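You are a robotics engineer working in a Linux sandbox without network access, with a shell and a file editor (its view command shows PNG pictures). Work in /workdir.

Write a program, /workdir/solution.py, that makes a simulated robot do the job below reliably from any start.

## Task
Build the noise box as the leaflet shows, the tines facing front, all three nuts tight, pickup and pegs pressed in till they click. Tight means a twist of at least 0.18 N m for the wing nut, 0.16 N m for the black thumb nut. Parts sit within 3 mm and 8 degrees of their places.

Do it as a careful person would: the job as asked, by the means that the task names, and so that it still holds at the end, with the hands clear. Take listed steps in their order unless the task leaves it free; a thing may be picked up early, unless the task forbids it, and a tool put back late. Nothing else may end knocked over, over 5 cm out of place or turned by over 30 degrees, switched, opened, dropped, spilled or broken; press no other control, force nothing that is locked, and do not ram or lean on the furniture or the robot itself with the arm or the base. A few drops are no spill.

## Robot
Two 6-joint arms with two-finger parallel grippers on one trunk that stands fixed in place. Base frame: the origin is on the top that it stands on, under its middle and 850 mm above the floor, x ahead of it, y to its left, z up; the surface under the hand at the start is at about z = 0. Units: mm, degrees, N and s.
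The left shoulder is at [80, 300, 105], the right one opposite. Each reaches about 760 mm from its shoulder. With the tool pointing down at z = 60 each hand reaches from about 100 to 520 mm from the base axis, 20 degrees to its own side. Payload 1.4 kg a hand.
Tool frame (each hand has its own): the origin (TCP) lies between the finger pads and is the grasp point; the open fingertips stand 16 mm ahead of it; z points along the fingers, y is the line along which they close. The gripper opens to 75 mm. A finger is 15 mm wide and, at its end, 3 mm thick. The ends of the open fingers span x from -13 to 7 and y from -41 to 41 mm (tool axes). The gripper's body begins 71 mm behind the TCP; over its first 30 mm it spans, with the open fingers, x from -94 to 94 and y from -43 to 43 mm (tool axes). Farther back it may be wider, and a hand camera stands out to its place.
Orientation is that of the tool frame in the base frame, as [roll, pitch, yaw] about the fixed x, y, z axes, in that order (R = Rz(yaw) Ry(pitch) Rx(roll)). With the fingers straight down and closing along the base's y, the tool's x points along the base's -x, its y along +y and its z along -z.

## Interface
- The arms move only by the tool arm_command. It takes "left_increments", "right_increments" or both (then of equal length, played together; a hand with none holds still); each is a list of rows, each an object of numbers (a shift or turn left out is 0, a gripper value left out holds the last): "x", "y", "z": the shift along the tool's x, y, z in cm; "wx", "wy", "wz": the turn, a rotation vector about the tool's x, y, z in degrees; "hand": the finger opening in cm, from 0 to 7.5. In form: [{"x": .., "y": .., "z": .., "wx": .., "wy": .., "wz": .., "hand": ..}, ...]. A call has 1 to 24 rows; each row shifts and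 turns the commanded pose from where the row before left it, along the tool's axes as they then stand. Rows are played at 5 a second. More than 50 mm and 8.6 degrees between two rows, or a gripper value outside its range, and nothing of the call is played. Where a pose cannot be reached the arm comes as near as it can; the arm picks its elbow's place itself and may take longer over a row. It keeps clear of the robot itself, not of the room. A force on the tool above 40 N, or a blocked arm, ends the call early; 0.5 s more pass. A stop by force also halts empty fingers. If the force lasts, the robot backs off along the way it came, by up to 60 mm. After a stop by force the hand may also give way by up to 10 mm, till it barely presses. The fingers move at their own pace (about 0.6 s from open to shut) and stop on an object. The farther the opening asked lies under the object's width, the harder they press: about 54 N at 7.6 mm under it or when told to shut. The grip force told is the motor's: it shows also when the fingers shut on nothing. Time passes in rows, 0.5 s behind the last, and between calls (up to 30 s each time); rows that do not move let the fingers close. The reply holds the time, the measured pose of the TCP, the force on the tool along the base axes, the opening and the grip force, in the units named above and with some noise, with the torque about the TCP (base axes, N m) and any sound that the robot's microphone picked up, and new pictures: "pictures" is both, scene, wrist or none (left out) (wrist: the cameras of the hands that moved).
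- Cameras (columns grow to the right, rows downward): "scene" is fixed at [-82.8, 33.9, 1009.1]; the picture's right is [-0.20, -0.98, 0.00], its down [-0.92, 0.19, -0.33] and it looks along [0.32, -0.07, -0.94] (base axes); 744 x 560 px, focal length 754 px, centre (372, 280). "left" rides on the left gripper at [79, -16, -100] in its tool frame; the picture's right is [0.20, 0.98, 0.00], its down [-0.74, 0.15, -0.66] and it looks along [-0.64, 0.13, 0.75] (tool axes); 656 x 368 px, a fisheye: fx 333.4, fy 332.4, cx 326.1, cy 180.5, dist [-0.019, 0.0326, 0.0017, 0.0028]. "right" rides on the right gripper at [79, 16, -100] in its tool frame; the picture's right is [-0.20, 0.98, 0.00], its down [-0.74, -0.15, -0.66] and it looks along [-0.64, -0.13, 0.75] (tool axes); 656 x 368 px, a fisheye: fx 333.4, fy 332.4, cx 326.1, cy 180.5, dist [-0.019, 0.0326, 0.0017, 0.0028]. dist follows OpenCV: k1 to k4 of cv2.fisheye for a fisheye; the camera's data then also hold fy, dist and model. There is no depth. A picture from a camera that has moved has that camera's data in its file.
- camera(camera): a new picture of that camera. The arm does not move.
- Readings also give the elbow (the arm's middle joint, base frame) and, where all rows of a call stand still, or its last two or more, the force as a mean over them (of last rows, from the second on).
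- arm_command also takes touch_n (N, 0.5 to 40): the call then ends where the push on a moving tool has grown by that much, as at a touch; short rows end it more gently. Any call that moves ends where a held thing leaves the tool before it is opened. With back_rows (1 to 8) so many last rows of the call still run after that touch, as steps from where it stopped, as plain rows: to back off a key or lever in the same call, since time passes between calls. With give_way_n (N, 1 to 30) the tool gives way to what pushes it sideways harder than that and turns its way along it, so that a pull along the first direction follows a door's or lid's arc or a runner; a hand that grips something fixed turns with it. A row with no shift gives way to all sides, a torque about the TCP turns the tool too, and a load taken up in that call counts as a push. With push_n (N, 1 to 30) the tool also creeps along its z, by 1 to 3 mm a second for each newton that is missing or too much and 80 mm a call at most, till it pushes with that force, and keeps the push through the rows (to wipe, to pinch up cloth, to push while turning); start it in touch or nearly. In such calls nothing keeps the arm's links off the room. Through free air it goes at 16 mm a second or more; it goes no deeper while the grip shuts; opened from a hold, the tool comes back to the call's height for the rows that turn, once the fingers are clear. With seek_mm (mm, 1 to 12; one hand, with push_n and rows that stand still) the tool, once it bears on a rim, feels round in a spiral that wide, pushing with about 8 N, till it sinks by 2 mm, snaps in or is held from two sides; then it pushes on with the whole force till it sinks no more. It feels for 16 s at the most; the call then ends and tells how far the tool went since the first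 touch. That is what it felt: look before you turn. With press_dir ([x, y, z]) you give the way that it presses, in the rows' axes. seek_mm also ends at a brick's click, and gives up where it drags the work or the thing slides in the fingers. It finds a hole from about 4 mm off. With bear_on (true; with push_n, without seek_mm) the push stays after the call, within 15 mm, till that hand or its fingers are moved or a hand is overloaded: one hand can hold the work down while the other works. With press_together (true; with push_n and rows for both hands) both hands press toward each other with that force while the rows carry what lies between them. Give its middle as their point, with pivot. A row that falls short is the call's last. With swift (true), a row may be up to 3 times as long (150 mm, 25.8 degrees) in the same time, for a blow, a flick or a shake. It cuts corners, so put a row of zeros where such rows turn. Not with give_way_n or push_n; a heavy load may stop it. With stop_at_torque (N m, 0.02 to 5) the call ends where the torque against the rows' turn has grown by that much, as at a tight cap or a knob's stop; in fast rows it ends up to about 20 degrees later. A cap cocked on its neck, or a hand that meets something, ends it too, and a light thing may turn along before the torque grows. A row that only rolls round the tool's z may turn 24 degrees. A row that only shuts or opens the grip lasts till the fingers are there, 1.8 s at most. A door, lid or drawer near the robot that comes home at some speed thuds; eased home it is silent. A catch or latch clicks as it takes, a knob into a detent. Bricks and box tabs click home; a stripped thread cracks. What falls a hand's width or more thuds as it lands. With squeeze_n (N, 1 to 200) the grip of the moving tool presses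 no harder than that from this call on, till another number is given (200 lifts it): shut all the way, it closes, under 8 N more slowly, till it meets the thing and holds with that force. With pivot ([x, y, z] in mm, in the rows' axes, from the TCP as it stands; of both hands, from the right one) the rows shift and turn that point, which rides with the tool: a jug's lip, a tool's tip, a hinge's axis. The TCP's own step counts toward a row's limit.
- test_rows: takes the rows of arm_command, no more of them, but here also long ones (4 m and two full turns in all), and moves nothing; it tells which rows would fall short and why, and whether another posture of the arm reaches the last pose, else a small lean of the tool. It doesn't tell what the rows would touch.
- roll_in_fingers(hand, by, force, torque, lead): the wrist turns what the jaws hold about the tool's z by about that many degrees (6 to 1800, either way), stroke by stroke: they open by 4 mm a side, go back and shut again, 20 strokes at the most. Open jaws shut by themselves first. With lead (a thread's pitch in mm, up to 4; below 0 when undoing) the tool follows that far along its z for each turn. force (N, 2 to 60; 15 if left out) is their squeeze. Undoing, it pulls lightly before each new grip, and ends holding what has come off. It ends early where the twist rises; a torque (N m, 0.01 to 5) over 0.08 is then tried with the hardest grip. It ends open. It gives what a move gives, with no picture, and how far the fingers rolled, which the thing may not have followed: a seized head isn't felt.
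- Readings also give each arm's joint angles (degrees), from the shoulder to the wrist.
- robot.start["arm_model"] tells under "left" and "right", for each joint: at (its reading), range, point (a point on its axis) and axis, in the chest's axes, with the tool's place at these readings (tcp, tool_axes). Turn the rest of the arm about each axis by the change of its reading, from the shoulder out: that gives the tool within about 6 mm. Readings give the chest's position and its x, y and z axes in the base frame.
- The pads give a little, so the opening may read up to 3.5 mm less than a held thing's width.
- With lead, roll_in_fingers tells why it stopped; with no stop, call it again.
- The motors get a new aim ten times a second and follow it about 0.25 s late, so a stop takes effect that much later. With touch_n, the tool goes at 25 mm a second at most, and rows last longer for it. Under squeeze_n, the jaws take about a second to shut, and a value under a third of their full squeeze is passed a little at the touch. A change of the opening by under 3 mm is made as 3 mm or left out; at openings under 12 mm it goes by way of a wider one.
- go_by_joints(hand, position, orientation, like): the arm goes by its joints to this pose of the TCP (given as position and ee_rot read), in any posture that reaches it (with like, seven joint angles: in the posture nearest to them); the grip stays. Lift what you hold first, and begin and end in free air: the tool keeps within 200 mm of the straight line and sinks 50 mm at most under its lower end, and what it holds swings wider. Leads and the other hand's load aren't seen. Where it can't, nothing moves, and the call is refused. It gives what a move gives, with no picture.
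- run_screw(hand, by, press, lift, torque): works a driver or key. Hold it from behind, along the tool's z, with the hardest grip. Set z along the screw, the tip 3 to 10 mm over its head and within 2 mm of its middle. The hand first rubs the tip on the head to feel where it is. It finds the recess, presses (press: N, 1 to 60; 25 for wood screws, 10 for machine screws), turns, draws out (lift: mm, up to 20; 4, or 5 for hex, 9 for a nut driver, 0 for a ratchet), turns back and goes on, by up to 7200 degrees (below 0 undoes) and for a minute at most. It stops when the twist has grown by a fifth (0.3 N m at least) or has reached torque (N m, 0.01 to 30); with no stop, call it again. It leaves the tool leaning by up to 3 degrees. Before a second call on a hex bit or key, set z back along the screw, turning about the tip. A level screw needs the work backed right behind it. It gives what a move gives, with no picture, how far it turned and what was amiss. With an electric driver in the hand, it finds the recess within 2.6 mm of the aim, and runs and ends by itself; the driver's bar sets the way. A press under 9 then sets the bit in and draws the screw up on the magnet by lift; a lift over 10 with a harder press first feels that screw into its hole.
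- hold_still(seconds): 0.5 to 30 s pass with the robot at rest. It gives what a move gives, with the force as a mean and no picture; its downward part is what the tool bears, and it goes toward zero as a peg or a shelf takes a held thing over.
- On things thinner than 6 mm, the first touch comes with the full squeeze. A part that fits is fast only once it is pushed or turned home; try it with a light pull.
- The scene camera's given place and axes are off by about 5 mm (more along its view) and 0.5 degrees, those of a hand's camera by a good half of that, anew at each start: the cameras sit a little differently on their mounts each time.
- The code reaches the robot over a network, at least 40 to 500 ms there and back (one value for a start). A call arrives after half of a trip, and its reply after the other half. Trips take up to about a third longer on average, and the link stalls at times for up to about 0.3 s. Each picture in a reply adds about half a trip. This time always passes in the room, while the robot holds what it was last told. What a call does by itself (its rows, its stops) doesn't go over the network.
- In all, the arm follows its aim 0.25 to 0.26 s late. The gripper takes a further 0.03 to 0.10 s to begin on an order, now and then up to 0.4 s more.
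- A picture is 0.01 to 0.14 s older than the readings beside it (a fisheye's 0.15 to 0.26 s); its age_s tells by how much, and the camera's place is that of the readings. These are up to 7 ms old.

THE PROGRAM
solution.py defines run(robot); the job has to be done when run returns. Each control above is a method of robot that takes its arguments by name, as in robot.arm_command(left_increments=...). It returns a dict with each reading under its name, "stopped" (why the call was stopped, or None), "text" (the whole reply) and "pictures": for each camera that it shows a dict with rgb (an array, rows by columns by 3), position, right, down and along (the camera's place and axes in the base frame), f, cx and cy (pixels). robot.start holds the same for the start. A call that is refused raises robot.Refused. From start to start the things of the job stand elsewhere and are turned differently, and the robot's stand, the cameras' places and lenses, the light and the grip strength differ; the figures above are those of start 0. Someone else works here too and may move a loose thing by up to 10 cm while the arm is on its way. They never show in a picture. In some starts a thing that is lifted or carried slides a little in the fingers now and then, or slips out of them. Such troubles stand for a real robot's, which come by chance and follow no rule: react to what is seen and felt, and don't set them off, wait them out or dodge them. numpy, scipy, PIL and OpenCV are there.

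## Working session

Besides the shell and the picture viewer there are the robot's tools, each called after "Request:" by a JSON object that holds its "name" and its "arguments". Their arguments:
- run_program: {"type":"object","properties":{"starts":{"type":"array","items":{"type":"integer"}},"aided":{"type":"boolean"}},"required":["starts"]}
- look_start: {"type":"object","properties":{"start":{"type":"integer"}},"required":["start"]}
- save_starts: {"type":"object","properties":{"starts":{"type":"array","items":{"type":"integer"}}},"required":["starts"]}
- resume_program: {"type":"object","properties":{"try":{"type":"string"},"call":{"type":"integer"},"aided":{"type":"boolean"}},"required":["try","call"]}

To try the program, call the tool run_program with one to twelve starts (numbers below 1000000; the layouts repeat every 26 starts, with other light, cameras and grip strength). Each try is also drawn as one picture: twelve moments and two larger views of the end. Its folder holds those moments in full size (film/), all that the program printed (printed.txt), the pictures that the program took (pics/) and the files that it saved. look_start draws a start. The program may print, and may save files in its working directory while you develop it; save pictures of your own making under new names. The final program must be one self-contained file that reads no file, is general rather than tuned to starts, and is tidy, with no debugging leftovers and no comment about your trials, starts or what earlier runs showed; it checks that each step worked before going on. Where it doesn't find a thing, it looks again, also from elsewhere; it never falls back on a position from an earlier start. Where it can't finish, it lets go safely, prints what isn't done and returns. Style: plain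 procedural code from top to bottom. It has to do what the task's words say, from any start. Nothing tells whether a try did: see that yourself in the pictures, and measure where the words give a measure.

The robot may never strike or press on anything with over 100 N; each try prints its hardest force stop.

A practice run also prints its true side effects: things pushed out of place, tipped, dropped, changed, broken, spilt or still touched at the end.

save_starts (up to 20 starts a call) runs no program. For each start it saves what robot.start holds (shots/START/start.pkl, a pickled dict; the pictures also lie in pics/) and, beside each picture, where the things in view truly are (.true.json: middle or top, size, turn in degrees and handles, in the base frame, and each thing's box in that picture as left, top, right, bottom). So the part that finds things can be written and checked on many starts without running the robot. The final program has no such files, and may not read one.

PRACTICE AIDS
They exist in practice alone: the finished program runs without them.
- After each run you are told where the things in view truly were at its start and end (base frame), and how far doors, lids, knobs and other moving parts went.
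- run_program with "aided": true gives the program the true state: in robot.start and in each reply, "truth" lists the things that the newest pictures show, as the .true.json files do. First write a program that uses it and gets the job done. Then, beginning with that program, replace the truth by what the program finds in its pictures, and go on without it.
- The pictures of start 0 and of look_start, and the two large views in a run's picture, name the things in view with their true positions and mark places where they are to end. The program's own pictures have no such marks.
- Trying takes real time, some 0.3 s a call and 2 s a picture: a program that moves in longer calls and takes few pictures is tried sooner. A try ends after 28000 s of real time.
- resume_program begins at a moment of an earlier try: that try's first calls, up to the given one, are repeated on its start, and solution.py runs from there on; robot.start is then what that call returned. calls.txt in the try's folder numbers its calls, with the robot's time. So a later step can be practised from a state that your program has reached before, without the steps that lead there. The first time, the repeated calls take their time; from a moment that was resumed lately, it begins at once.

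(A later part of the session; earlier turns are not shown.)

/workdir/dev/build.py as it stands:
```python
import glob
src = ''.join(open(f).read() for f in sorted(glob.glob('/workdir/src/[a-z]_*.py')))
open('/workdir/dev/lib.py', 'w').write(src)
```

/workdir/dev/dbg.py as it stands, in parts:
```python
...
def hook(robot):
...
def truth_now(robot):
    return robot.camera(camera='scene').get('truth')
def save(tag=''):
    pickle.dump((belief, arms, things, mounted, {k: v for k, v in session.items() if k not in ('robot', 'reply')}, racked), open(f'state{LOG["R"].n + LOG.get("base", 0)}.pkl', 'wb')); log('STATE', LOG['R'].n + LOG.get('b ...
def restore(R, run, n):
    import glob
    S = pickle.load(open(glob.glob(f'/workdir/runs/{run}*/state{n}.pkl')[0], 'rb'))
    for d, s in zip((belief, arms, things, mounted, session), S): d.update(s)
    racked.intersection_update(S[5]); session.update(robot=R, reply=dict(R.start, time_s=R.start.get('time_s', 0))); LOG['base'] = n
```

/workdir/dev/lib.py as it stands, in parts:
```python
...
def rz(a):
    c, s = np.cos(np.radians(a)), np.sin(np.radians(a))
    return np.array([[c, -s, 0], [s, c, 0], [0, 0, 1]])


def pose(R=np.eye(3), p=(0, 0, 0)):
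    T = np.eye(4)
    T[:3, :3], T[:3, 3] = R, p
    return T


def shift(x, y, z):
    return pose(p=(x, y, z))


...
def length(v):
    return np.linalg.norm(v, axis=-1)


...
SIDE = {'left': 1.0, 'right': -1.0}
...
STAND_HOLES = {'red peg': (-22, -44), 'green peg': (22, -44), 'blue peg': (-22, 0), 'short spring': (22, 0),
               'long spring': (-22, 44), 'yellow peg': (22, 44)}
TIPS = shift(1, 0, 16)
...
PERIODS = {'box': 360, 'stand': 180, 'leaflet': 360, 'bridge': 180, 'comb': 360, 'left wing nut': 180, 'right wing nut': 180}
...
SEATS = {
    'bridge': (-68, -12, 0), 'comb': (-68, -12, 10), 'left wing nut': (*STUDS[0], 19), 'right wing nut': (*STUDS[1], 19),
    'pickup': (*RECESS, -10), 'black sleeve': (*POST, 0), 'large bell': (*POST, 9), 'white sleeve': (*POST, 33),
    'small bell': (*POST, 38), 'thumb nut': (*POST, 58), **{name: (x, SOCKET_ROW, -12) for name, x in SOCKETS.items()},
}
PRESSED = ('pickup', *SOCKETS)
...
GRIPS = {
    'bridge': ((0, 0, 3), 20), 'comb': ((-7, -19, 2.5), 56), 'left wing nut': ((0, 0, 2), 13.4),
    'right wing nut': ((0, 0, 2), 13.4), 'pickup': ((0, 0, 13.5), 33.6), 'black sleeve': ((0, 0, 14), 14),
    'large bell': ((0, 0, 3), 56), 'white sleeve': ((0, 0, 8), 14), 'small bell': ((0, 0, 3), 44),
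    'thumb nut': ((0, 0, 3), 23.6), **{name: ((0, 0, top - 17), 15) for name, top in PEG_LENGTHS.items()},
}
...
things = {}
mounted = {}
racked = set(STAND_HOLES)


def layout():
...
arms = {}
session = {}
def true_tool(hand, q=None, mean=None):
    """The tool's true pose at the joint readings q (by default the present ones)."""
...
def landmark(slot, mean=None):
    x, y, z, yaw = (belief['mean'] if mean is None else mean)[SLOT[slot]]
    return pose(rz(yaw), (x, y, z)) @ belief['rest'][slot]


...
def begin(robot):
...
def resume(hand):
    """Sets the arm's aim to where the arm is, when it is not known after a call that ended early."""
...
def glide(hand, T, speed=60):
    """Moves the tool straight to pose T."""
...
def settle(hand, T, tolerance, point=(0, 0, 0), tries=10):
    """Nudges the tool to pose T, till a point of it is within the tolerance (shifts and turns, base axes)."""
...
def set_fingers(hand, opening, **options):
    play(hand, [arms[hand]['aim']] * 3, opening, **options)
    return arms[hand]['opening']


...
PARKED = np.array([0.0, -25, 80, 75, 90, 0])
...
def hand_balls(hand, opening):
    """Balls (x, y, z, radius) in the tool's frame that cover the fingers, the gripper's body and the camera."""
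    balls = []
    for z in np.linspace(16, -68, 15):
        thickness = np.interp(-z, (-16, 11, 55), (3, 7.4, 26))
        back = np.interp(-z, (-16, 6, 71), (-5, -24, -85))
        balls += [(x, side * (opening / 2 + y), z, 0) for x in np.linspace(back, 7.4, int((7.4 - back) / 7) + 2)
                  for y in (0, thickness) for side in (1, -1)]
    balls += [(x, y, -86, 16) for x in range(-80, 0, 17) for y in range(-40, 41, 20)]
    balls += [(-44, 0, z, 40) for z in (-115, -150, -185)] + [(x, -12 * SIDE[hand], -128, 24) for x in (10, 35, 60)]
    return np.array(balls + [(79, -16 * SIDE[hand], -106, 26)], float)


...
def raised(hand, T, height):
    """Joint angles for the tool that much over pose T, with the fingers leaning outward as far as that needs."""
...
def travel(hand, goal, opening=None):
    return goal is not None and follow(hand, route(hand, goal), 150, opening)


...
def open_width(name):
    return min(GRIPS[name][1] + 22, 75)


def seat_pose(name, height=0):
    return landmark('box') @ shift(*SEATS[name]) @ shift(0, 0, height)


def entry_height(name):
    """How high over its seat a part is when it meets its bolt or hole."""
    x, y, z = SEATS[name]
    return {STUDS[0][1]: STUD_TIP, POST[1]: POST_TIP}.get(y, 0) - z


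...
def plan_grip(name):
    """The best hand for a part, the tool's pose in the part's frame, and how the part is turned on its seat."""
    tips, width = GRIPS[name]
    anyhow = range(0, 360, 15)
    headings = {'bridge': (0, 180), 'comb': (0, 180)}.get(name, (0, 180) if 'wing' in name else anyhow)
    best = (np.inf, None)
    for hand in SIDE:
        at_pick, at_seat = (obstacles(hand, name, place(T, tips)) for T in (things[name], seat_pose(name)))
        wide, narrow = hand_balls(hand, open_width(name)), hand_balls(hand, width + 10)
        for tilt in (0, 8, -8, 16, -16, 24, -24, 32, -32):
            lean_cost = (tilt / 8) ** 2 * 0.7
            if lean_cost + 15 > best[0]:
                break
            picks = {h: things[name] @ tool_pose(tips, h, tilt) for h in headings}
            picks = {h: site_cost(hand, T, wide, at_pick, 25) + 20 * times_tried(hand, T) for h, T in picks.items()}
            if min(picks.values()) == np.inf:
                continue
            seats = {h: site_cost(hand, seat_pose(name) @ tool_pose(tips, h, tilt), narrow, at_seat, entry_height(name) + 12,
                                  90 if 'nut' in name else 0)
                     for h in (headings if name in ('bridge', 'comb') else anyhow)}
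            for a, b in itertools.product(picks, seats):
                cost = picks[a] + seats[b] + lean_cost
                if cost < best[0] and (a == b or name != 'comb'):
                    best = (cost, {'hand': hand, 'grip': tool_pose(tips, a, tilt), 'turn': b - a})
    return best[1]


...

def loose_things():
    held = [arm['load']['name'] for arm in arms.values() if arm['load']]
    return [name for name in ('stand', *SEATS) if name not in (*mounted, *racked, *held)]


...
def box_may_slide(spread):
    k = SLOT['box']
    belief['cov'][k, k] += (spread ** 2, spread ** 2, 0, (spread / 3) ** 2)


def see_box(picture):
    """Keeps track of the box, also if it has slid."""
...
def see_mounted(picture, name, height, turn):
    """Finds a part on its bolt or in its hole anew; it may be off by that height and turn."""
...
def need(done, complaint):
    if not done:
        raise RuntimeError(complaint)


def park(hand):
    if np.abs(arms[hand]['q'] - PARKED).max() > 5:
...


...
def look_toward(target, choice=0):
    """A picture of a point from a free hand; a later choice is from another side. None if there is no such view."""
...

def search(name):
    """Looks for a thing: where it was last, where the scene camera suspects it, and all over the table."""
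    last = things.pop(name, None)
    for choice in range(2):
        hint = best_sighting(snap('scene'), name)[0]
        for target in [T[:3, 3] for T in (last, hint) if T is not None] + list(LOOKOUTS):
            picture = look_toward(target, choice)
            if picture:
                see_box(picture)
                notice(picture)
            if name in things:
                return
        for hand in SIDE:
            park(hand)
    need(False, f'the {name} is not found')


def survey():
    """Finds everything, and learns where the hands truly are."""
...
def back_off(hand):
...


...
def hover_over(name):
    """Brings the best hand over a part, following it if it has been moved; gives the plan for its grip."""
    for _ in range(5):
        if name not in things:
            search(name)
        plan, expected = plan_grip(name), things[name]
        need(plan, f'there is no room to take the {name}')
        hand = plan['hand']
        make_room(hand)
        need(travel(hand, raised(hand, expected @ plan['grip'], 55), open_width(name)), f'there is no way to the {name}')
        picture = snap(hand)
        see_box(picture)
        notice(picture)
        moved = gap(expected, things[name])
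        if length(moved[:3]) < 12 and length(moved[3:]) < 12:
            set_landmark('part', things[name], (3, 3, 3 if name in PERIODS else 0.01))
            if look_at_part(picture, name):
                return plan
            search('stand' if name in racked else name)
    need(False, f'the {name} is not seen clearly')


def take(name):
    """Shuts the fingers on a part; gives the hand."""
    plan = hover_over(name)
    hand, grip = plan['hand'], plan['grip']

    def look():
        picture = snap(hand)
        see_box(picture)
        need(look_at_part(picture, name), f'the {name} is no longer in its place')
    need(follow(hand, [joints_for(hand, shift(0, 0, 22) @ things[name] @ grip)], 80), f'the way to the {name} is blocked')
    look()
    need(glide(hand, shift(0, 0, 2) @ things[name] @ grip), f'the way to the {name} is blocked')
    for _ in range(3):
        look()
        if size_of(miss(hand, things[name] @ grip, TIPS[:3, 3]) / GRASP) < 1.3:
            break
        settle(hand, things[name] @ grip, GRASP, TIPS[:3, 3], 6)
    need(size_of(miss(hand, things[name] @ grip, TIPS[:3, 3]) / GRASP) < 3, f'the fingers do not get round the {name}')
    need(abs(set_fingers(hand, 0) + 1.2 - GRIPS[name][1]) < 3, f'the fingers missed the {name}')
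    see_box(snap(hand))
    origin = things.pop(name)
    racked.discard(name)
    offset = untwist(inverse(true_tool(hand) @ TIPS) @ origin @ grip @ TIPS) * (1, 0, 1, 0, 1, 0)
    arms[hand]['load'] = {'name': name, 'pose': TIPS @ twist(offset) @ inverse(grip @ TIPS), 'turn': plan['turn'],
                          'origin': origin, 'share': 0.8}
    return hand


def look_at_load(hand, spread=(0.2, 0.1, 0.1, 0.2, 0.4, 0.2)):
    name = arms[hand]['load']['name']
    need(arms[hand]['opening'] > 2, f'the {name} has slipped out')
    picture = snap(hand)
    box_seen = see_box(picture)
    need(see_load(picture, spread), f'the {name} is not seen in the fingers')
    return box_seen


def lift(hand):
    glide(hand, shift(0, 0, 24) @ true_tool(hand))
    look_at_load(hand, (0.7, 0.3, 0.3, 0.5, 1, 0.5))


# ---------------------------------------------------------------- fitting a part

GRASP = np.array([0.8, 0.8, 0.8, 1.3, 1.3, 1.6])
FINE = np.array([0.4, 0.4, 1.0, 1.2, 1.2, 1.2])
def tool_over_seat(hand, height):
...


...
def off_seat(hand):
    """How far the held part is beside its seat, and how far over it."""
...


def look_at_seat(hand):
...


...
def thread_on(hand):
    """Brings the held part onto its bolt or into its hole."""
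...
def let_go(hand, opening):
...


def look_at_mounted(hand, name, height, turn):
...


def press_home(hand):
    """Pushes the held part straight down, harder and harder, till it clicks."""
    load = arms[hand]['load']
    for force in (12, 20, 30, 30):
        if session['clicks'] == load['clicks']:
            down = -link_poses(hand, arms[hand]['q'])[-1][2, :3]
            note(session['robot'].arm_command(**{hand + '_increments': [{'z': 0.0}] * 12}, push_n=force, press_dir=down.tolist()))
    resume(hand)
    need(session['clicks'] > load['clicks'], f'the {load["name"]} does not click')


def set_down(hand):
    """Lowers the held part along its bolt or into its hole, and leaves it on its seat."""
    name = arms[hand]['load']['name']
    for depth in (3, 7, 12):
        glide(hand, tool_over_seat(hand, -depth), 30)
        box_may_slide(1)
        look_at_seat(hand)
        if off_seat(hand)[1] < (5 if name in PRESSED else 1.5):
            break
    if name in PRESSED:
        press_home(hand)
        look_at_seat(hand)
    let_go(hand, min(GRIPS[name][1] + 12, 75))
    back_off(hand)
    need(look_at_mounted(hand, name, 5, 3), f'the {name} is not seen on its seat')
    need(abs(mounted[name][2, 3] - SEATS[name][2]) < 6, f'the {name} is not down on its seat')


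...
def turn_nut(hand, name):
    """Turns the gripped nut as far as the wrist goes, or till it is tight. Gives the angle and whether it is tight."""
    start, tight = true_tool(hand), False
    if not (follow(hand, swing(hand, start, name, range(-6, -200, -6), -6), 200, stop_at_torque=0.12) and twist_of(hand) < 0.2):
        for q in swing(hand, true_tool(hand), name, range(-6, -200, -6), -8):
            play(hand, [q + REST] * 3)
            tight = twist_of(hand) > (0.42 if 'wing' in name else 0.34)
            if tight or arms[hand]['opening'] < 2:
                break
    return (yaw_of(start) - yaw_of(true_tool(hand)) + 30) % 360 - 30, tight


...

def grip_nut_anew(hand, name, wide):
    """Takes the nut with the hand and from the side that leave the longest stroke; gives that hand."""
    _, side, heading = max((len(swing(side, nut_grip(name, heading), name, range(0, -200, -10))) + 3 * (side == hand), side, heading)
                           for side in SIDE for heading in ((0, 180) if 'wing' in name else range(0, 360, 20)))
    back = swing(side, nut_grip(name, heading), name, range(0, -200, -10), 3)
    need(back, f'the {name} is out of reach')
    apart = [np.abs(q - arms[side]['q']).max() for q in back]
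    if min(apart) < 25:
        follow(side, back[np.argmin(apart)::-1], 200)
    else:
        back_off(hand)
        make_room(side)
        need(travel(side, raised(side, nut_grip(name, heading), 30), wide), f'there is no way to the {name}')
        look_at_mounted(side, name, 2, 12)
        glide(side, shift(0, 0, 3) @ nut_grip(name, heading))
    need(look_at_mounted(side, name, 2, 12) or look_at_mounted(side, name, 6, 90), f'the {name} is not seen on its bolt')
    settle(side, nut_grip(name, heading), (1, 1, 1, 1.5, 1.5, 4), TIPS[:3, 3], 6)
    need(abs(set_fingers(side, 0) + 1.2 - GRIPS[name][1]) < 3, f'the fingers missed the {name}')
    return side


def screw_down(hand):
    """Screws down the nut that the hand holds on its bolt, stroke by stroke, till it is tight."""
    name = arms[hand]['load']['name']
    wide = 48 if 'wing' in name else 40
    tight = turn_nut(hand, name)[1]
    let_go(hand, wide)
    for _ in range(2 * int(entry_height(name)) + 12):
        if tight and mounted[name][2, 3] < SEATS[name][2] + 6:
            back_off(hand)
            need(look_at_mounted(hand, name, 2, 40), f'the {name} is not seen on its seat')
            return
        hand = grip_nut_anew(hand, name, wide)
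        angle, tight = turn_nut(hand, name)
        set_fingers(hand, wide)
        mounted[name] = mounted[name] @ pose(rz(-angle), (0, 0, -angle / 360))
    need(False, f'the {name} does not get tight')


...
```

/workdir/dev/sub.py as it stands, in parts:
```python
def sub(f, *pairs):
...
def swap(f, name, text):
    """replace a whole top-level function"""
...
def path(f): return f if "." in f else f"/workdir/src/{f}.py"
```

```bash
cd /workdir; cat > /tmp/e.py <<'E'
import sys; sys.path.insert(0,'/workdir/dev')
from sub import sub, swap
sub('g_planning', "(79, -16 * SIDE[hand], -106, 26)", "(84, -18 * SIDE[hand], -105, 18)", "24, -24, 32, -32):", "24, -24, 32, -32, 40, -40):")
sub('h_finding', "    return [name for name in ('stand', *SEATS) if name not in (*mounted, *racked, *held)]",
 "    return [name for name in ('stand', *SEATS) if name not in (*mounted, *racked, *held)\n            and not (name in things and on_axis(name, things[name]))]",
 "def loose_things():", '''def on_axis(name, T):
    """Whether a part at pose T is right over its seat, or on it."""
    return name in SEATS and length(T[:2, 3] - seat_pose(name)[:2, 3]) < 5


def loose_things():''')
sub('j_steps', "(3, 3, 3 if name in PERIODS else 0.01)", "(3, 3, 2, 3 if name in PERIODS else 0.01)",
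"""def search(name):
    \"\"\"Looks for a thing: where it was last, where the scene camera suspects it, and all over the table.\"\"\"
    last = things.pop(name, None)
""", """def search(name):
    \"\"\"Looks for a thing: where it was last, where the scene camera suspects it, and all over the table.\"\"\"
    last = things.pop(name, session.get(('lost', name)))
""",
"""        need(travel(hand, raised(hand, expected @ plan['grip'], 55), open_width(name)), f'there is no way to the {name}')
""", """        session['trying'] = hand, expected @ plan['grip']
        need(travel(hand, raised(hand, expected @ plan['grip'], 55), open_width(name)), f'there is no way to the {name}')
""",
"""                          'origin': origin, 'share': 0.8}""", """                          'origin': origin, 'taken at': arms[hand]['q'], 'share': 0.8, 'clicks': session['clicks']}""",
"""    need(arms[hand]['opening'] > 2, f'the {name} has slipped out')""", """    need(holds(hand), f'the {name} has slipped out')""",
"""def look_at_load(""", """def holds(hand):
    return arms[hand]['opening'] > 2


def look_at_load(""",
"""            if tight or arms[hand]['opening'] < 2:""", """            if tight or not holds(hand):""",
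"""    need(session['clicks'] > load['clicks'], f'the {load["name"]} does not click')
""", """    need(session['clicks'] > load['clicks'], f'the {load["name"]} does not click')
    clicked.add(load['name'])
""")
sub('c_parts', "racked = set(STAND_HOLES)\n", "racked = set(STAND_HOLES)\nclicked = set()\n")
swap('j_steps', 'lift', '''
def lift(hand):
    """Raises the held part clear of the ground, or of its bolt."""
    name, height = arms[hand]['load']['name'], 24
    if on_axis(name, true_tool(hand) @ arms[hand]['load']['pose']):
        height = max(entry_height(name) + 14 - off_seat(hand)[1], 5)
    glide(hand, shift(0, 0, height) @ true_tool(hand))
''')
swap('j_steps', 'set_down', '''
def set_down(hand):
    """Lowers the held part along its bolt or into its hole, and leaves it on its seat."""
    name = arms[hand]['load']['name']
    for depth in (3, 7, 12):
        glide(hand, tool_over_seat(hand, -depth), 30)
        box_may_slide(1)
        look_at_seat(hand)
        if off_seat(hand)[1] < (5 if name in PRESSED else 2):
            break
    if name in PRESSED:
        press_home(hand)
    let_go(hand, min(GRIPS[name][1] + 12, 75))
    back_off(hand)
    need(look_at_mounted(hand, name, 5, 3), f'the {name} is not seen on its seat')
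    need(is_down(name), f'the {name} is not down on its seat')
''')
swap('j_steps', 'screw_down', '''
def start_nut(hand):
    """Gives the held nut its first turn on the bolt, and leaves it there."""
    name = arms[hand]['load']['name']
    turn_nut(hand, name)
    let_go(hand, nut_opening(name))


def screw_down(hand, name):
    """Screws a nut down on its bolt, stroke by stroke, till it is tight."""
    for _ in range(2 * int(entry_height(name)) + 12):
        hand = grip_nut_anew(hand, name)
        angle, tight = turn_nut(hand, name)
        set_fingers(hand, nut_opening(name))
        mounted[name] = mounted[name] @ pose(rz(-angle), (0, 0, -angle / 360))
        if tight:
            back_off(hand)
            need(look_at_mounted(hand, name, 2, 40), f'the {name} is not seen on its seat')
            need(is_down(name), f'the {name} binds before it is down')
            return
    need(False, f'the {name} does not get tight')
''')
swap('j_steps', 'mount', '')
sub('j_steps', "def grip_nut_anew(hand, name, wide):", """def nut_opening(name):
    return 48 if 'wing' in name else 40


def grip_nut_anew(hand, name):""", "30), wide), f'there", "30), nut_opening(name)), f'there",
"def press_home(", """def is_down(name):
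    return mounted[name][2, 3] < SEATS[name][2] + 3.5


def press_home(""")
open('/workdir/src/k_run.py', 'w').write('''# ---------------------------------------------------------------- the job

def check_seat(name):
    """Looks whether a part that is in no hand is on its seat, and if so, how far down."""
    mounted.setdefault(name, shift(*SEATS[name]))
    for choice in range(2):
        picture = look_toward(seat_pose(name)[:3, 3], choice)
        if picture and see_box(picture) and see_mounted(picture, name, 8, 90 if 'wing' in name else 0):
            if not ('nut' in name or name in clicked or (name not in PRESSED and is_down(name))):
                things[name] = landmark('box') @ mounted.pop(name)
            return
    if name not in clicked:
        session['lost', name] = landmark('box') @ mounted.pop(name)


def mount(name):
    """Puts a part in its place, from whatever state an earlier attempt has left."""
    hand = next((hand for hand in SIDE if arms[hand]['load']), None)
    if hand is None and name not in things:
        check_seat(name)
    if name not in mounted:
        if hand is None:
            hand = take(name)
            lift(hand)
        look_at_load(hand, (0.7, 0.3, 0.3, 0.5, 1, 0.5))
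        thread_on(hand)
        (start_nut if 'nut' in name else set_down)(hand)
    if 'nut' in name:
        screw_down(hand or 'right', name)


def put_back(hand):
    """Sets the held part down where it was taken."""
    load = arms[hand]['load']
    T = true_tool(hand, load['taken at'])
    if not on_axis(load['name'], load['origin']) and travel(hand, raised(hand, T, 24)):
        glide(hand, T, 30)
        settle(hand, T, GRASP, TIPS[:3, 3], 4)
        things[load['name']] = load['origin']
    arms[hand]['load'] = None


def recover(name, keep):
    """Brings the hands into the open after a failed step; a part that is still held may be kept."""
    for hand, arm in arms.items():
        resume(hand)
        if arm['load'] and not holds(hand):
            session['lost', name], arm['load'] = true_tool(hand) @ arm['load']['pose'], None
        if arm['load']:
            lift(hand)
        if arm['load'] and not keep:
            put_back(hand)
        if not arm['load'] and np.abs(arm['q'] - PARKED).max() > 5:
            set_fingers(hand, max(arm['opening'], GRIPS[name][1] + 12 if name in GRIPS else 75))
            back_off(hand)
            travel(hand, PARKED)
    if 'trying' in session and not any(arm['load'] for arm in arms.values()):
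        session['tried'].append(session.pop('trying'))


def attempt(name):
    """Does a step, with several attempts; tells whether it is done."""
    session['tried'] = []
    for count in range(8):
        try:
            if count:
                recover(name, keep=count % 2)
            survey() if name == 'survey' else mount(name)
            return True
        except (RuntimeError, session['robot'].Refused) as trouble:
            print(f'{name}: {trouble}')
    recover(name, keep=False)
    return False


def run(robot):
    begin(robot)
    steps = ['survey', *SEATS]
    while steps and attempt(steps[0]):
        steps.pop(0)
    for hand in SIDE:
        travel(hand, PARKED)
    print('Not done: ' + ', '.join(steps) if steps else 'The noise box is built.')
''')
sub('dev/dbg.py'.replace('dev', '/workdir/dev'), ", racked), open", ", racked, clicked), open", "racked.intersection_update(S[5]);", "racked.intersection_update(S[5]); clicked.update(S[6] if len(S) > 6 else ());")
E
python3 /tmp/e.py; python3 dev/build.py; cd dev; python3 p1.py -15 11 21 25
cat > exp10.py <<'E'
from dbg import *
def run(robot):
    R = hook(robot); begin(R); lib.survey()
    names = list(SEATS)
    for name in names[5:10] + names[4:5] + names[10:]:
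        save('before ' + name)
        if not lib.attempt(name): print('GAVE UP', name, R.n); break
    for h in SIDE: lib.park(h)
    for t in truth_now(R): print(t['name'], t['foot_top_z'], t['tilt'], end='; ')
E
cat > ../solution.py <<'E'
import sys; sys.path.insert(0, '/workdir/dev')
from exp10 import run
E
```

```text
11 large bell:NONE; red peg:l t24 8/26; 21
21 large bell:r t40 10/40; red peg:l t24 7/40; long spring:l t24 40/40; 19
25 large bell:r t24 7/40; long spring:l t24 40/40; 21
```

Request:
{"name": "run_program", "arguments": {"starts": [6,11,17,25], "aided": true}}

```text
start 6: the program ran to its end; ended at 2061 s after 886 calls; force stops 0; side effects: none; picture: runs/024_start6/film.png
truly, at the start (base frame, mm): noise box body middle [272.0, 15.0, 55.0], turned -90.0 degrees; walnut bridge middle [431.0, -280.0, 5.0], turned -90.0 degrees; tine comb middle [449.0, 58.0, 5.0], turned -89.0 degrees; long black sleeve middle [264.0, -177.0, 15.0], turned -119.0 degrees; large bell middle [166.0, -298.0, 12.0], turned -84.0 degrees; short white sleeve middle [196.0, -204.0, 11.0], turned -65.0 degrees; small bell middle [338.0, -284.0, 10.0], turned -104.0 degrees; wing nut middle [402.0, -33.0, 9.0], turned -7.0 degrees; wing nut middle [463.0, -25.0, 9.0], turned 36.0 degrees; orange pickup middle [383.0, -163.0, 11.0], turned -70.0 degrees; black thumb nut middle [272.0, -279.0, 5.0], turned -130.0 degrees; short spring peg middle [363.0, 203.0, 36.0], turned -75.0 degrees; long spring peg middle [392.0, 258.0, 51.0], turned -75.0 degrees; red tone peg middle [309.0, 234.0, 35.0], turned -75.0 degrees; yellow tone peg middle [406.0, 214.0, 43.0], turned -75.0 degrees; green tone peg middle [321.0, 191.0, 51.0], turned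 -75.0 degrees
truly, at the end (base frame, mm): noise box body middle [272.0, 15.0, 55.0], turned -90.0 degrees; walnut bridge middle [431.0, -280.0, 5.0], turned -90.0 degrees; tine comb middle [449.0, 58.0, 5.0], turned -89.0 degrees; large bell middle [243.0, -71.0, 64.0], turned -86.0 degrees; small bell middle [243.0, -71.0, 91.0], turned -47.0 degrees; wing nut middle [402.0, -33.0, 9.0], turned -7.0 degrees; wing nut middle [463.0, -25.0, 9.0], turned 36.0 degrees; orange pickup middle [242.0, 1.0, 44.0], turned -13.0 degrees; black thumb nut middle [243.0, -71.0, 106.0], turned -8.0 degrees; short spring peg middle [363.0, 203.0, 36.0], turned -75.0 degrees; long spring peg middle [394.0, 257.0, 50.0], turned -76.0 degrees; red tone peg middle [318.0, 224.0, 25.0], turned -138.0 degrees; yellow tone peg middle [406.0, 214.0, 43.0], turned -75.0 degrees; green tone peg middle [321.0, 191.0, 51.0], turned -75.0 degrees; blue tone peg middle [352.0, 245.0, 59.0], turned -75.0 degrees; wooden peg rack middle [358.0, 224.0, 9.0], turned -75.0 degrees
large bell: the large bell did not get to its place
large bell: the large bell did not get to its place
  !! call 203 arm_command stopped in row 20 (right hand): the torque grew by the amount asked; the commanded pose is now the measured one []
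  !! call 320 arm_command stopped in row 17 (right hand): the torque grew by the amount asked; the commanded pose is now the measured one []
red peg: the red peg does not click
red peg: the red peg does not go on
red peg: the red peg is not found
red peg: the red peg is not found
red peg: the red peg is not found
red peg: the red peg is not found
red peg: the red peg is not found
red peg: the red peg is not found
GAVE UP red peg 885
noise box body [0.0, 110.0] 0; walnut bridge [0.0, 10.0] 0; tine comb [0.0, 9.0] 0; large bell [52.0, 76.0] 0; small bell [81.0, 101.0] 0; wing nut [0.0, 17.0] 0; wing nut [0.0, 17.0] 0; orange pickup [33.0, 54.0] 0; black thumb nut [101.0, 111.0] 0; short spring peg [6.0, 66.0] 0; long spring peg [6.0, 94.0] 0; red tone peg [15.0, 35.0] 88; yellow tone peg [6.0, 80.0] 0; green tone peg [6.0, 96.0] 0; blue tone peg [6.0, 112.0] 0; wooden peg rack [0.0, 18.0] 0;

start 11: the program ran to its end; ended at 1899 s after 867 calls; force stops 0; side effects: none; picture: runs/024_start11/film.png
truly, at the start (base frame, mm): noise box body middle [196.0, -32.0, 55.0], turned -114.0 degrees; walnut bridge middle [397.0, -288.0, 5.0], turned -89.0 degrees; tine comb middle [412.0, 116.0, 5.0], turned -106.0 degrees; long black sleeve middle [190.0, -226.0, 15.0], turned -94.0 degrees; large bell middle [159.0, -315.0, 12.0], turned -71.0 degrees; short white sleeve middle [365.0, -145.0, 11.0], turned -94.0 degrees; small bell middle [251.0, -272.0, 10.0], turned -89.0 degrees; wing nut middle [430.0, -27.0, 9.0], turned -23.0 degrees; wing nut middle [397.0, -87.0, 9.0], turned 8.0 degrees; orange pickup middle [394.0, -187.0, 11.0], turned -98.0 degrees; black thumb nut middle [338.0, -227.0, 5.0], turned -115.0 degrees; short spring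 peg middle [282.0, 193.0, 36.0], turned -75.0 degrees; long spring peg middle [313.0, 247.0, 50.0], turned -75.0 degrees; red tone peg middle [228.0, 224.0, 35.0], turned -75.0 degrees; yellow tone peg middle [324.0, 204.0, 43.0], turned -75.0 degrees; green tone peg middle [239.0, 181.0, 51.0], turned -75.0 degrees
truly, at the end (base frame, mm): noise box body middle [195.0, -33.0, 55.0], turned -113.0 degrees; walnut bridge middle [397.0, -288.0, 5.0], turned -89.0 degrees; tine comb middle [412.0, 116.0, 5.0], turned -106.0 degrees; large bell middle [136.0, -101.0, 64.0], turned -128.0 degrees; small bell middle [135.0, -102.0, 91.0], turned -38.0 degrees; wing nut middle [430.0, -27.0, 9.0], turned -23.0 degrees; wing nut middle [397.0, -87.0, 9.0], turned 8.0 degrees; orange pickup middle [162.0, -34.0, 44.0], turned -59.0 degrees; black thumb nut middle [135.0, -101.0, 106.0], turned 19.0 degrees; short spring peg middle [282.0, 193.0, 36.0], turned -75.0 degrees; long spring peg middle [313.0, 247.0, 50.0], turned -75.0 degrees; red tone peg middle [219.0, 259.0, 17.0], turned -56.0 degrees; yellow tone peg middle [324.0, 204.0, 43.0], turned -75.0 degrees; green tone peg middle [239.0, 181.0, 51.0], turned -75.0 degrees; blue tone peg middle [271.0, 235.0, 59.0], turned -75.0 degrees; wooden peg rack middle [276.0, 214.0, 9.0], turned -75.0 degrees
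  !! call 269 arm_command stopped in row 18 (right hand): the torque grew by the amount asked; the commanded pose is now the measured one []
red peg: the red peg does not click
red peg: the red peg does not click
red peg: the red peg is not found
red peg: the red peg is not found
red peg: the red peg is not found
red peg: the red peg is not found
red peg: the red peg is not found
red peg: the red peg is not found
GAVE UP red peg 866
noise box body [0.0, 110.0] 0; walnut bridge [0.0, 10.0] 0; tine comb [0.0, 9.0] 0; large bell [52.0, 76.0] 0; small bell [81.0, 101.0] 0; wing nut [0.0, 17.0] 0; wing nut [0.0, 17.0] 0; orange pickup [33.0, 54.0] 0; black thumb nut [101.0, 111.0] 0; short spring peg [6.0, 66.0] 0; long spring peg [6.0, 94.0] 0; red tone peg [-6.0, 39.0] 59; yellow tone peg [6.0, 80.0] 0; green tone peg [6.0, 96.0] 0; blue tone peg [6.0, 112.0] 0; wooden peg rack [0.0, 18.0] 0;

start 17: the program ran to its end; ended at 2031 s after 849 calls; force stops 0; side effects: none; picture: runs/024_start17/film.png
truly, at the start (base frame, mm): noise box body middle [215.0, -33.0, 55.0], turned -108.0 degrees; walnut bridge middle [386.0, -333.0, 5.0], turned -76.0 degrees; tine comb middle [398.0, 61.0, 5.0], turned -97.0 degrees; long black sleeve middle [137.0, -235.0, 15.0], turned -115.0 degrees; large bell middle [217.0, -289.0, 12.0], turned -65.0 degrees; short white sleeve middle [224.0, -211.0, 11.0], turned -98.0 degrees; small bell middle [319.0, -341.0, 10.0], turned -93.0 degrees; wing nut middle [414.0, -38.0, 9.0], turned -46.0 degrees; wing nut middle [388.0, -122.0, 9.0], turned 14.0 degrees; orange pickup middle [387.0, -196.0, 11.0], turned -97.0 degrees; black thumb nut middle [296.0, -228.0, 5.0], turned -99.0 degrees; short spring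 peg middle [268.0, 231.0, 36.0], turned -54.0 degrees; long spring peg middle [277.0, 293.0, 50.0], turned -54.0 degrees; red tone peg middle [206.0, 240.0, 35.0], turned -54.0 degrees; yellow tone peg middle [303.0, 257.0, 43.0], turned -54.0 degrees; green tone peg middle [232.0, 205.0, 51.0], turned -54.0 degrees
truly, at the end (base frame, mm): noise box body middle [215.0, -33.0, 55.0], turned -108.0 degrees; walnut bridge middle [386.0, -333.0, 5.0], turned -76.0 degrees; tine comb middle [398.0, 61.0, 5.0], turned -97.0 degrees; large bell middle [161.0, -106.0, 64.0], turned 105.0 degrees; short white sleeve middle [221.0, -197.0, 7.0], turned -161.0 degrees; small bell middle [319.0, -341.0, 10.0], turned -93.0 degrees; wing nut middle [414.0, -38.0, 9.0], turned -46.0 degrees; wing nut middle [388.0, -122.0, 9.0], turned 14.0 degrees; orange pickup middle [387.0, -196.0, 11.0], turned -97.0 degrees; black thumb nut middle [296.0, -228.0, 5.0], turned -99.0 degrees; short spring peg middle [268.0, 231.0, 36.0], turned -54.0 degrees; long spring peg middle [277.0, 293.0, 50.0], turned -54.0 degrees; red tone peg middle [206.0, 240.0, 35.0], turned -54.0 degrees; yellow tone peg middle [303.0, 257.0, 43.0], turned -54.0 degrees; green tone peg middle [232.0, 205.0, 51.0], turned -54.0 degrees; blue tone peg middle [241.0, 266.0, 59.0], turned -54.0 degrees
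  !! call 39 arm_command None ["right hand out of reach, approached as far as the arm can: row 13 (row 13: the arm would meet the robot's body; short by 17.0 mm and 5.0 degrees)"]
black sleeve: there is no way to the black sleeve
  !! call 48 arm_command None ['left hand out of reach, approached as far as the arm can: row 9 (row 9: the arm would meet the other arm; short by 14.0 mm and 2.0 degrees)']
black sleeve: there is no way to the black sleeve
  !! call 52 arm_command None ['left hand out of reach, approached as far as the arm can: row 4 (row 4: the arm would meet the other arm; short by 16.0 mm and 2.0 degrees)']
black sleeve: the black sleeve is not seen in the fingers
black sleeve: the black sleeve is not seen in the fingers
black sleeve: the black sleeve is not seen in the fingers
large bell: the large bell did not get to its place
large bell: the large bell did not get to its place
  !! call 192 arm_command stopped in row 5 (right hand): the held thing left the tool; the commanded pose is now the measured one []
large bell: the large bell did not get to its place
white sleeve: the white sleeve is not found
white sleeve: the white sleeve is not found
white sleeve: the white sleeve is not found
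white sleeve: the white sleeve is not found
white sleeve: the white sleeve is not found
white sleeve: the white sleeve is not found
white sleeve: the white sleeve is not found
white sleeve: the white sleeve is not found
GAVE UP white sleeve 848
noise box body [0.0, 110.0] 0; walnut bridge [0.0, 10.0] 0; tine comb [0.0, 9.0] 0; large bell [52.0, 76.0] 0; short white sleeve [-2.0, 16.0] 90; small bell [0.0, 20.0] 0; wing nut [0.0, 17.0] 0; wing nut [0.0, 17.0] 0; orange pickup [0.0, 21.0] 0; black thumb nut [0.0, 10.0] 0; short spring peg [6.0, 66.0] 0; long spring peg [6.0, 94.0] 0; red tone peg [6.0, 64.0] 0; yellow tone peg [6.0, 80.0] 0; green tone peg [6.0, 96.0] 0; blue tone peg [6.0, 112.0] 0;

start 25: the program ran to its end; ended at 1534 s after 649 calls; force stops 0; side effects: nb box is still touched; picture: runs/024_start25/film.png
truly, at the start (base frame, mm): noise box body middle [223.0, -40.0, 55.0], turned -86.0 degrees; walnut bridge middle [334.0, -294.0, 5.0], turned -126.0 degrees; tine comb middle [369.0, 64.0, 5.0], turned -76.0 degrees; long black sleeve middle [212.0, -208.0, 15.0], turned -61.0 degrees; large bell middle [150.0, -289.0, 12.0], turned -85.0 degrees; short white sleeve middle [136.0, -230.0, 11.0], turned -126.0 degrees; small bell middle [243.0, -265.0, 10.0], turned -97.0 degrees; wing nut middle [348.0, -40.0, 9.0], turned 5.0 degrees; wing nut middle [421.0, -131.0, 9.0], turned 22.0 degrees; orange pickup middle [399.0, -195.0, 11.0], turned -101.0 degrees; black thumb nut middle [352.0, -118.0, 5.0], turned -102.0 degrees; short spring peg middle [287.0, 176.0, 36.0], turned -90.0 degrees; long spring peg middle [331.0, 220.0, 50.0], turned -90.0 degrees; red tone peg middle [243.0, 221.0, 35.0], turned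 -90.0 degrees; yellow tone peg middle [331.0, 176.0, 43.0], turned -90.0 degrees; green tone peg middle [243.0, 177.0, 51.0], turned -90.0 degrees
truly, at the end (base frame, mm): noise box body middle [139.0, -126.0, 77.0], turned -21.0 degrees; walnut bridge middle [334.0, -294.0, 5.0], turned -126.0 degrees; tine comb middle [369.0, 64.0, 5.0], turned -76.0 degrees; long black sleeve middle [209.0, -183.0, 63.0], turned -90.0 degrees; large bell middle [150.0, -289.0, 12.0], turned -85.0 degrees; short white sleeve middle [136.0, -230.0, 11.0], turned -126.0 degrees; small bell middle [243.0, -265.0, 10.0], turned -97.0 degrees; wing nut middle [348.0, -40.0, 9.0], turned 5.0 degrees; wing nut middle [421.0, -131.0, 9.0], turned 22.0 degrees; orange pickup middle [399.0, -195.0, 11.0], turned -101.0 degrees; black thumb nut middle [352.0, -118.0, 5.0], turned -102.0 degrees; short spring peg middle [287.0, 176.0, 36.0], turned -90.0 degrees; long spring peg middle [331.0, 220.0, 50.0], turned -90.0 degrees; red tone peg middle [243.0, 221.0, 35.0], turned -90.0 degrees; yellow tone peg middle [331.0, 176.0, 43.0], turned -90.0 degrees; green tone peg middle [243.0, 177.0, 51.0], turned -90.0 degrees
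black sleeve: the black sleeve is not seen in the fingers
black sleeve: the box is not seen
black sleeve: the black sleeve is not found
black sleeve: the black sleeve is not found
black sleeve: the black sleeve is not found
black sleeve: the black sleeve is not found
black sleeve: the black sleeve is not found
black sleeve: the black sleeve is not found
GAVE UP black sleeve 648
noise box body [-2.0, 155.0] 11; walnut bridge [0.0, 10.0] 0; tine comb [0.0, 9.0] 0; long black sleeve [47.0, 80.0] 11; large bell [0.0, 24.0] 0; short white sleeve [0.0, 22.0] 0; small bell [0.0, 20.0] 0; wing nut [0.0, 17.0] 0; wing nut [0.0, 17.0] 0; orange pickup [0.0, 21.0] 0; black thumb nut [0.0, 10.0] 0; short spring peg [6.0, 66.0] 0; long spring peg [6.0, 94.0] 0; red tone peg [6.0, 64.0] 0; yellow tone peg [6.0, 80.0] 0; green tone peg [6.0, 96.0] 0;
```

```bash
cd /workdir; sed -n '/before black/,$p' runs/024_start25/log.txt | cut -c1-170 | grep -v notice | sed -n '12,52p'; echo; sed -n '/before black/,$p' runs/024_start17/log.txt | cut -c1-170 | grep -v "notice\|see box True" | sed -n '1,14p'; sed -n '/before black/,$p' runs/024_start17/log.txt | cut -c1-170 | grep -B4 -A1 "TROUBLE the [bl].* [ni][os]t\? " | grep -v "see box True" | head -70
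```

```text
[42 98s]   see box True 1.00/2.00 244 [-0.2 -0.7 -0.1 0.4 -0.0 0.0]
[42 98s]   see black sleeve True 0.77/1.43 68 [-0.2 -0.2 -0.5 -0.0 0.0 -0.0]
[43 100s]  settle True 1 [0.7 -0.1 0.4 -0.1 -0.4 -0.1]
[44 100s]   see box True 1.00/1.99 246 [0.1 -0.6 -0.2 0.3 -0.1 0.1]
[44 100s]   see black sleeve True 0.77/1.41 68 [-0.2 -0.2 -0.1 -0.1 -0.0 0.0]
[46 102s]   see box True 1.00/1.99 247 [0.0 -0.3 0.0 0.3 -0.1 0.0]
[47 104s]  glide True [-0.7 -0.1 -0.5 -0.1 0.5 -0.0]
[48 104s]   see box True 1.00/1.99 220 [0.1 -0.3 -0.4 0.1 -0.1 0.1]
[48 104s]   load True 0.89/1.79 48 [-0.2 -0.2 -0.0 0.2 0.4 -0.0] rel [-67.0 -46.9 -18.3 0.2 0.1 -63.8] open 13.4 F [-0.6 -0.3 -0.7]
[49 111s]  travel right True [190.8 -125.4 151.9]
[50 111s]   see box True 0.87/1.55 414 [0.1 -0.6 0.1 0.1 -0.0 0.1]
[50 111s]   load True 0.89/1.37 48 [-0.0 -0.0 -0.0 -0.0 0.0 -0.0] rel [-0.3 -0.2 78.5 0.0 0.1 -0.5] open 13.4 F [-1.2 -0.8 -0.7]
[52 115s]  settle True 2 [0.4 0.0 0.3 0.5 -0.3 1.2]
[53 115s]   see box True 0.86/1.53 413 [-0.3 0.0 0.0 0.2 0.0 0.0]
[53 115s]   load True 0.94/1.35 50 [-0.0 0.0 -0.0 -0.0 -0.0 -0.0] rel [-1.0 0.6 73.4 -0.8 -1.5 -1.2] open 13.4 F [1.3 0.7 -0.1]
[54 117s]  settle True 1 [0.3 -0.1 0.6 0.2 -0.4 0.3]
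[55 117s]   see box True 0.85/1.54 427 [0.5 -0.3 -0.3 0.1 -0.1 0.1]
[55 117s]   load True 0.81/1.25 44 [-0.0 0.0 -0.0 -0.1 -0.1 -0.0] rel [-0.0 0.5 70.3 -0.4 -1.2 -0.3] open 13.4 F [-0.8 -0.1 -1.8]
[56 120s]  dip 13.3 True
[57 120s]   see box True 0.93/1.66 489 [0.1 -0.3 -0.4 0.1 -0.1 -0.0]
[57 120s]   load True 0.74/1.16 40 [0.0 0.0 -0.0 -0.1 -0.0 -0.0] rel [0.4 0.4 58.5 0.9 1.9 -0.3] open 13.4 F [-1.1 -0.6 -0.5]
[58 125s]  glide True [0.2 0.1 -2.4 0.0 -0.1 0.4]
[59 125s]   see box True 0.78/1.36 456 [-0.1 0.4 -0.0 0.2 0.0 -0.1]
[59 125s]   load False 0.63/0.84 24 [0.0 -0.0 -0.0 -0.1 -0.1 0.0] rel [-0.4 0.3 -0.6 0.2 0.2 -0.3] open 13.4 F [-0.1 -0.1 2.3]
[59 125s] TROUBLE the black sleeve is not seen in the fingers
[61 127s]  glide False [0.0 0.0 81.3 0.0 0.0 0.0]
[62 127s]   see box True 0.75/1.34 440 [0.2 -0.3 0.1 0.0 -0.0 0.0]
[62 127s]   load True 0.68/0.96 25 [0.1 -0.0 -0.0 0.1 -0.2 0.0] rel [-0.4 0.3 -0.4 0.3 0.0 -0.3] open 13.4 F [0.8 0.4 -0.1]
[63 132s]  travel right True [219.8 -136.9 148.1]
[64 132s]   see box False 0.15/0.18 60 [-0.6 0.7 0.9 0.2 0.2 -0.0]
[64 132s]   see box False 0.18/0.23 72 [0.3 1.6 0.2 -0.0 0.2 -1.5]
[64 132s]   see box False 0.26/0.67 115 [-0.6 1.0 0.3 -0.3 0.4 -2.6]
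[64 132s]   load True 0.77/1.24 41 [-0.3 0.4 -0.2 2.4 1.4 -0.0] rel [1.7 -34.0 71.6 0.4 3.8 0.1] open 13.5 F [8.9 -4.9 1.4]
[64 132s] TROUBLE the box is not seen
[66 134s]  glide False [0.0 0.0 24.0 0.0 0.0 0.0]
[67 139s]  travel right True [200.7 -184.5 80.1]
[68 142s]  glide True [2.3 -26.8 -44.6 -10.3 -1.4 1.5]
[72 156s]  settle False 4 [3.2 -29.1 -45.1 -10.9 -1.5 1.1]
[75 165s]  travel right True [277.5 -298.0 341.8]
[75 165s] PLAN black sleeve ('right', 'tilt 0', -120)
[77 175s]  travel right True [196.6 -207.2 84.7]

[37 83s] STATE 37 before black sleeve
[37 83s] PLAN black sleeve ('right', 'tilt 32', -60)
[40 91s]  travel right False [170.7 -243.0 93.4]
[40 91s] TROUBLE there is no way to the black sleeve
[45 102s]  travel right True [304.5 -292.9 367.1]
[45 102s] PLAN black sleeve ('left', 'tilt 32', -210)
[49 113s]  travel left False [153.8 -230.8 97.6]
[49 113s] TROUBLE there is no way to the black sleeve
[55 125s]  travel left True [280.6 308.8 336.2]
[56 126s] PLAN black sleeve ('right', 'tilt 32', -60)
[58 134s]  travel right True [144.4 -239.1 84.9]
[59 134s] PLAN black sleeve ('right', 'tilt 16', 285)
[61 142s]  travel right True [163.1 -234.2 87.0]
[62 142s]   see black sleeve True 0.90/1.46 52 [-0.2 0.1 1.0 -0.0 -0.0 0.0]
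[72 157s]   load True 0.80/1.27 48 [0.2 -0.0 -0.0 -0.0 -0.1 -0.0] rel [15.6 129.2 -17.8 -1.0 -0.1 -179.5] open 13.4 F [-0.6 0.6 0.8]
[75 171s]  travel right True [169.9 -102.8 151.9]
[76 171s]   load False 0.56/1.28 23 [0.3 -0.0 -1.0 0.4 -0.9 -0.1] rel [2.5 1.1 76.0 0.4 -1.0 -0.2] open 13.4 F [0.9 -0.1 0.4]
[76 171s] TROUBLE the black sleeve is not seen in the fingers
[79 175s]  glide True [-0.1 -1.4 0.0 -0.4 0.1 0.0]
--
[90 191s]   load True 0.76/0.81 45 [-0.0 -0.0 -0.0 -0.0 -0.1 -0.0] rel [-0.6 0.3 55.7 3.2 0.0 -0.5] open 13.4 F [-1.0 -1.5 0.2]
[91 196s]  glide True [-0.9 -0.8 -3.6 -0.3 -0.0 0.4]
[92 196s]   load False 0.63/0.75 27 [0.0 0.0 -0.0 0.0 0.0 0.0] rel [-0.5 0.5 0.3 -0.1 -0.0 -0.5] open 13.4 F [-1.2 0.2 2.3]
[92 196s] TROUBLE the black sleeve is not seen in the fingers
[95 203s]  glide True [0.7 -1.9 -1.6 -0.7 0.1 -0.2]
--
[126 276s]   load True 0.69/0.68 40 [0.0 -0.0 -0.0 -0.1 0.0 0.0] rel [-0.4 0.4 55.9 2.4 -1.8 -3.2] open 13.4 F [-1.0 -1.1 0.4]
[127 282s]  glide True [-0.4 -0.8 -3.7 -0.4 -0.0 0.3]
[128 282s]   load False 0.62/0.68 26 [-0.0 0.0 -0.0 0.1 0.0 0.0] rel [-0.6 0.5 0.4 -0.2 0.1 -0.6] open 13.4 F [-0.1 -0.5 2.5]
[128 282s] TROUBLE the black sleeve is not seen in the fingers
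[131 288s]  glide True [0.2 -1.5 0.3 -0.4 0.0 -0.0]
--
[160 342s]  glide True [-2.4 -0.1 -1.6 -0.0 0.5 0.0]
[161 342s]   load True 0.85/1.48 120 [0.0 0.2 -0.3 -0.3 -0.9 0.0] rel [-155.9 -111.7 -27.5 -1.1 -1.0 -74.5] open 53.5 F [-0.6 0.1 0.8]
[161 342s]  travel right False [241.8 -282.6 44.4]
[161 342s] TROUBLE the large bell did not get to its place
[164 347s]  glide True [-1.3 -0.1 -2.0 -0.1 0.5 -0.0]
[165 347s]   load True 0.86/1.45 121 [0.3 -0.1 -0.1 -0.3 -1.2 -0.0] rel [-155.6 -113.4 -1.7 -2.5 -2.3 -74.5] open 53.5 F [0.4 0.2 -0.6]
[165 347s]  travel right False [243.2 -282.7 70.4]
[165 347s] TROUBLE the large bell did not get to its place
[168 352s]  glide True [-1.8 -0.1 -1.6 -0.0 0.6 0.0]
--
[191 397s]   load True 0.92/1.70 131 [0.2 0.2 0.0 0.3 -0.2 0.0] rel [63.5 -178.9 -27.7 0.5 -0.3 0.2] open 54.9 F [0.3 0.0 -0.7]
[192 400s] STOP stopped in row 5 (right hand): the held thing left the tool; the commanded pose is now the
[193 401s]  travel right False [244.9 -192.7 118.0]
[193 401s] TROUBLE the large bell did not get to its place
[198 412s]  travel right True [298.1 -289.3 369.2]
```

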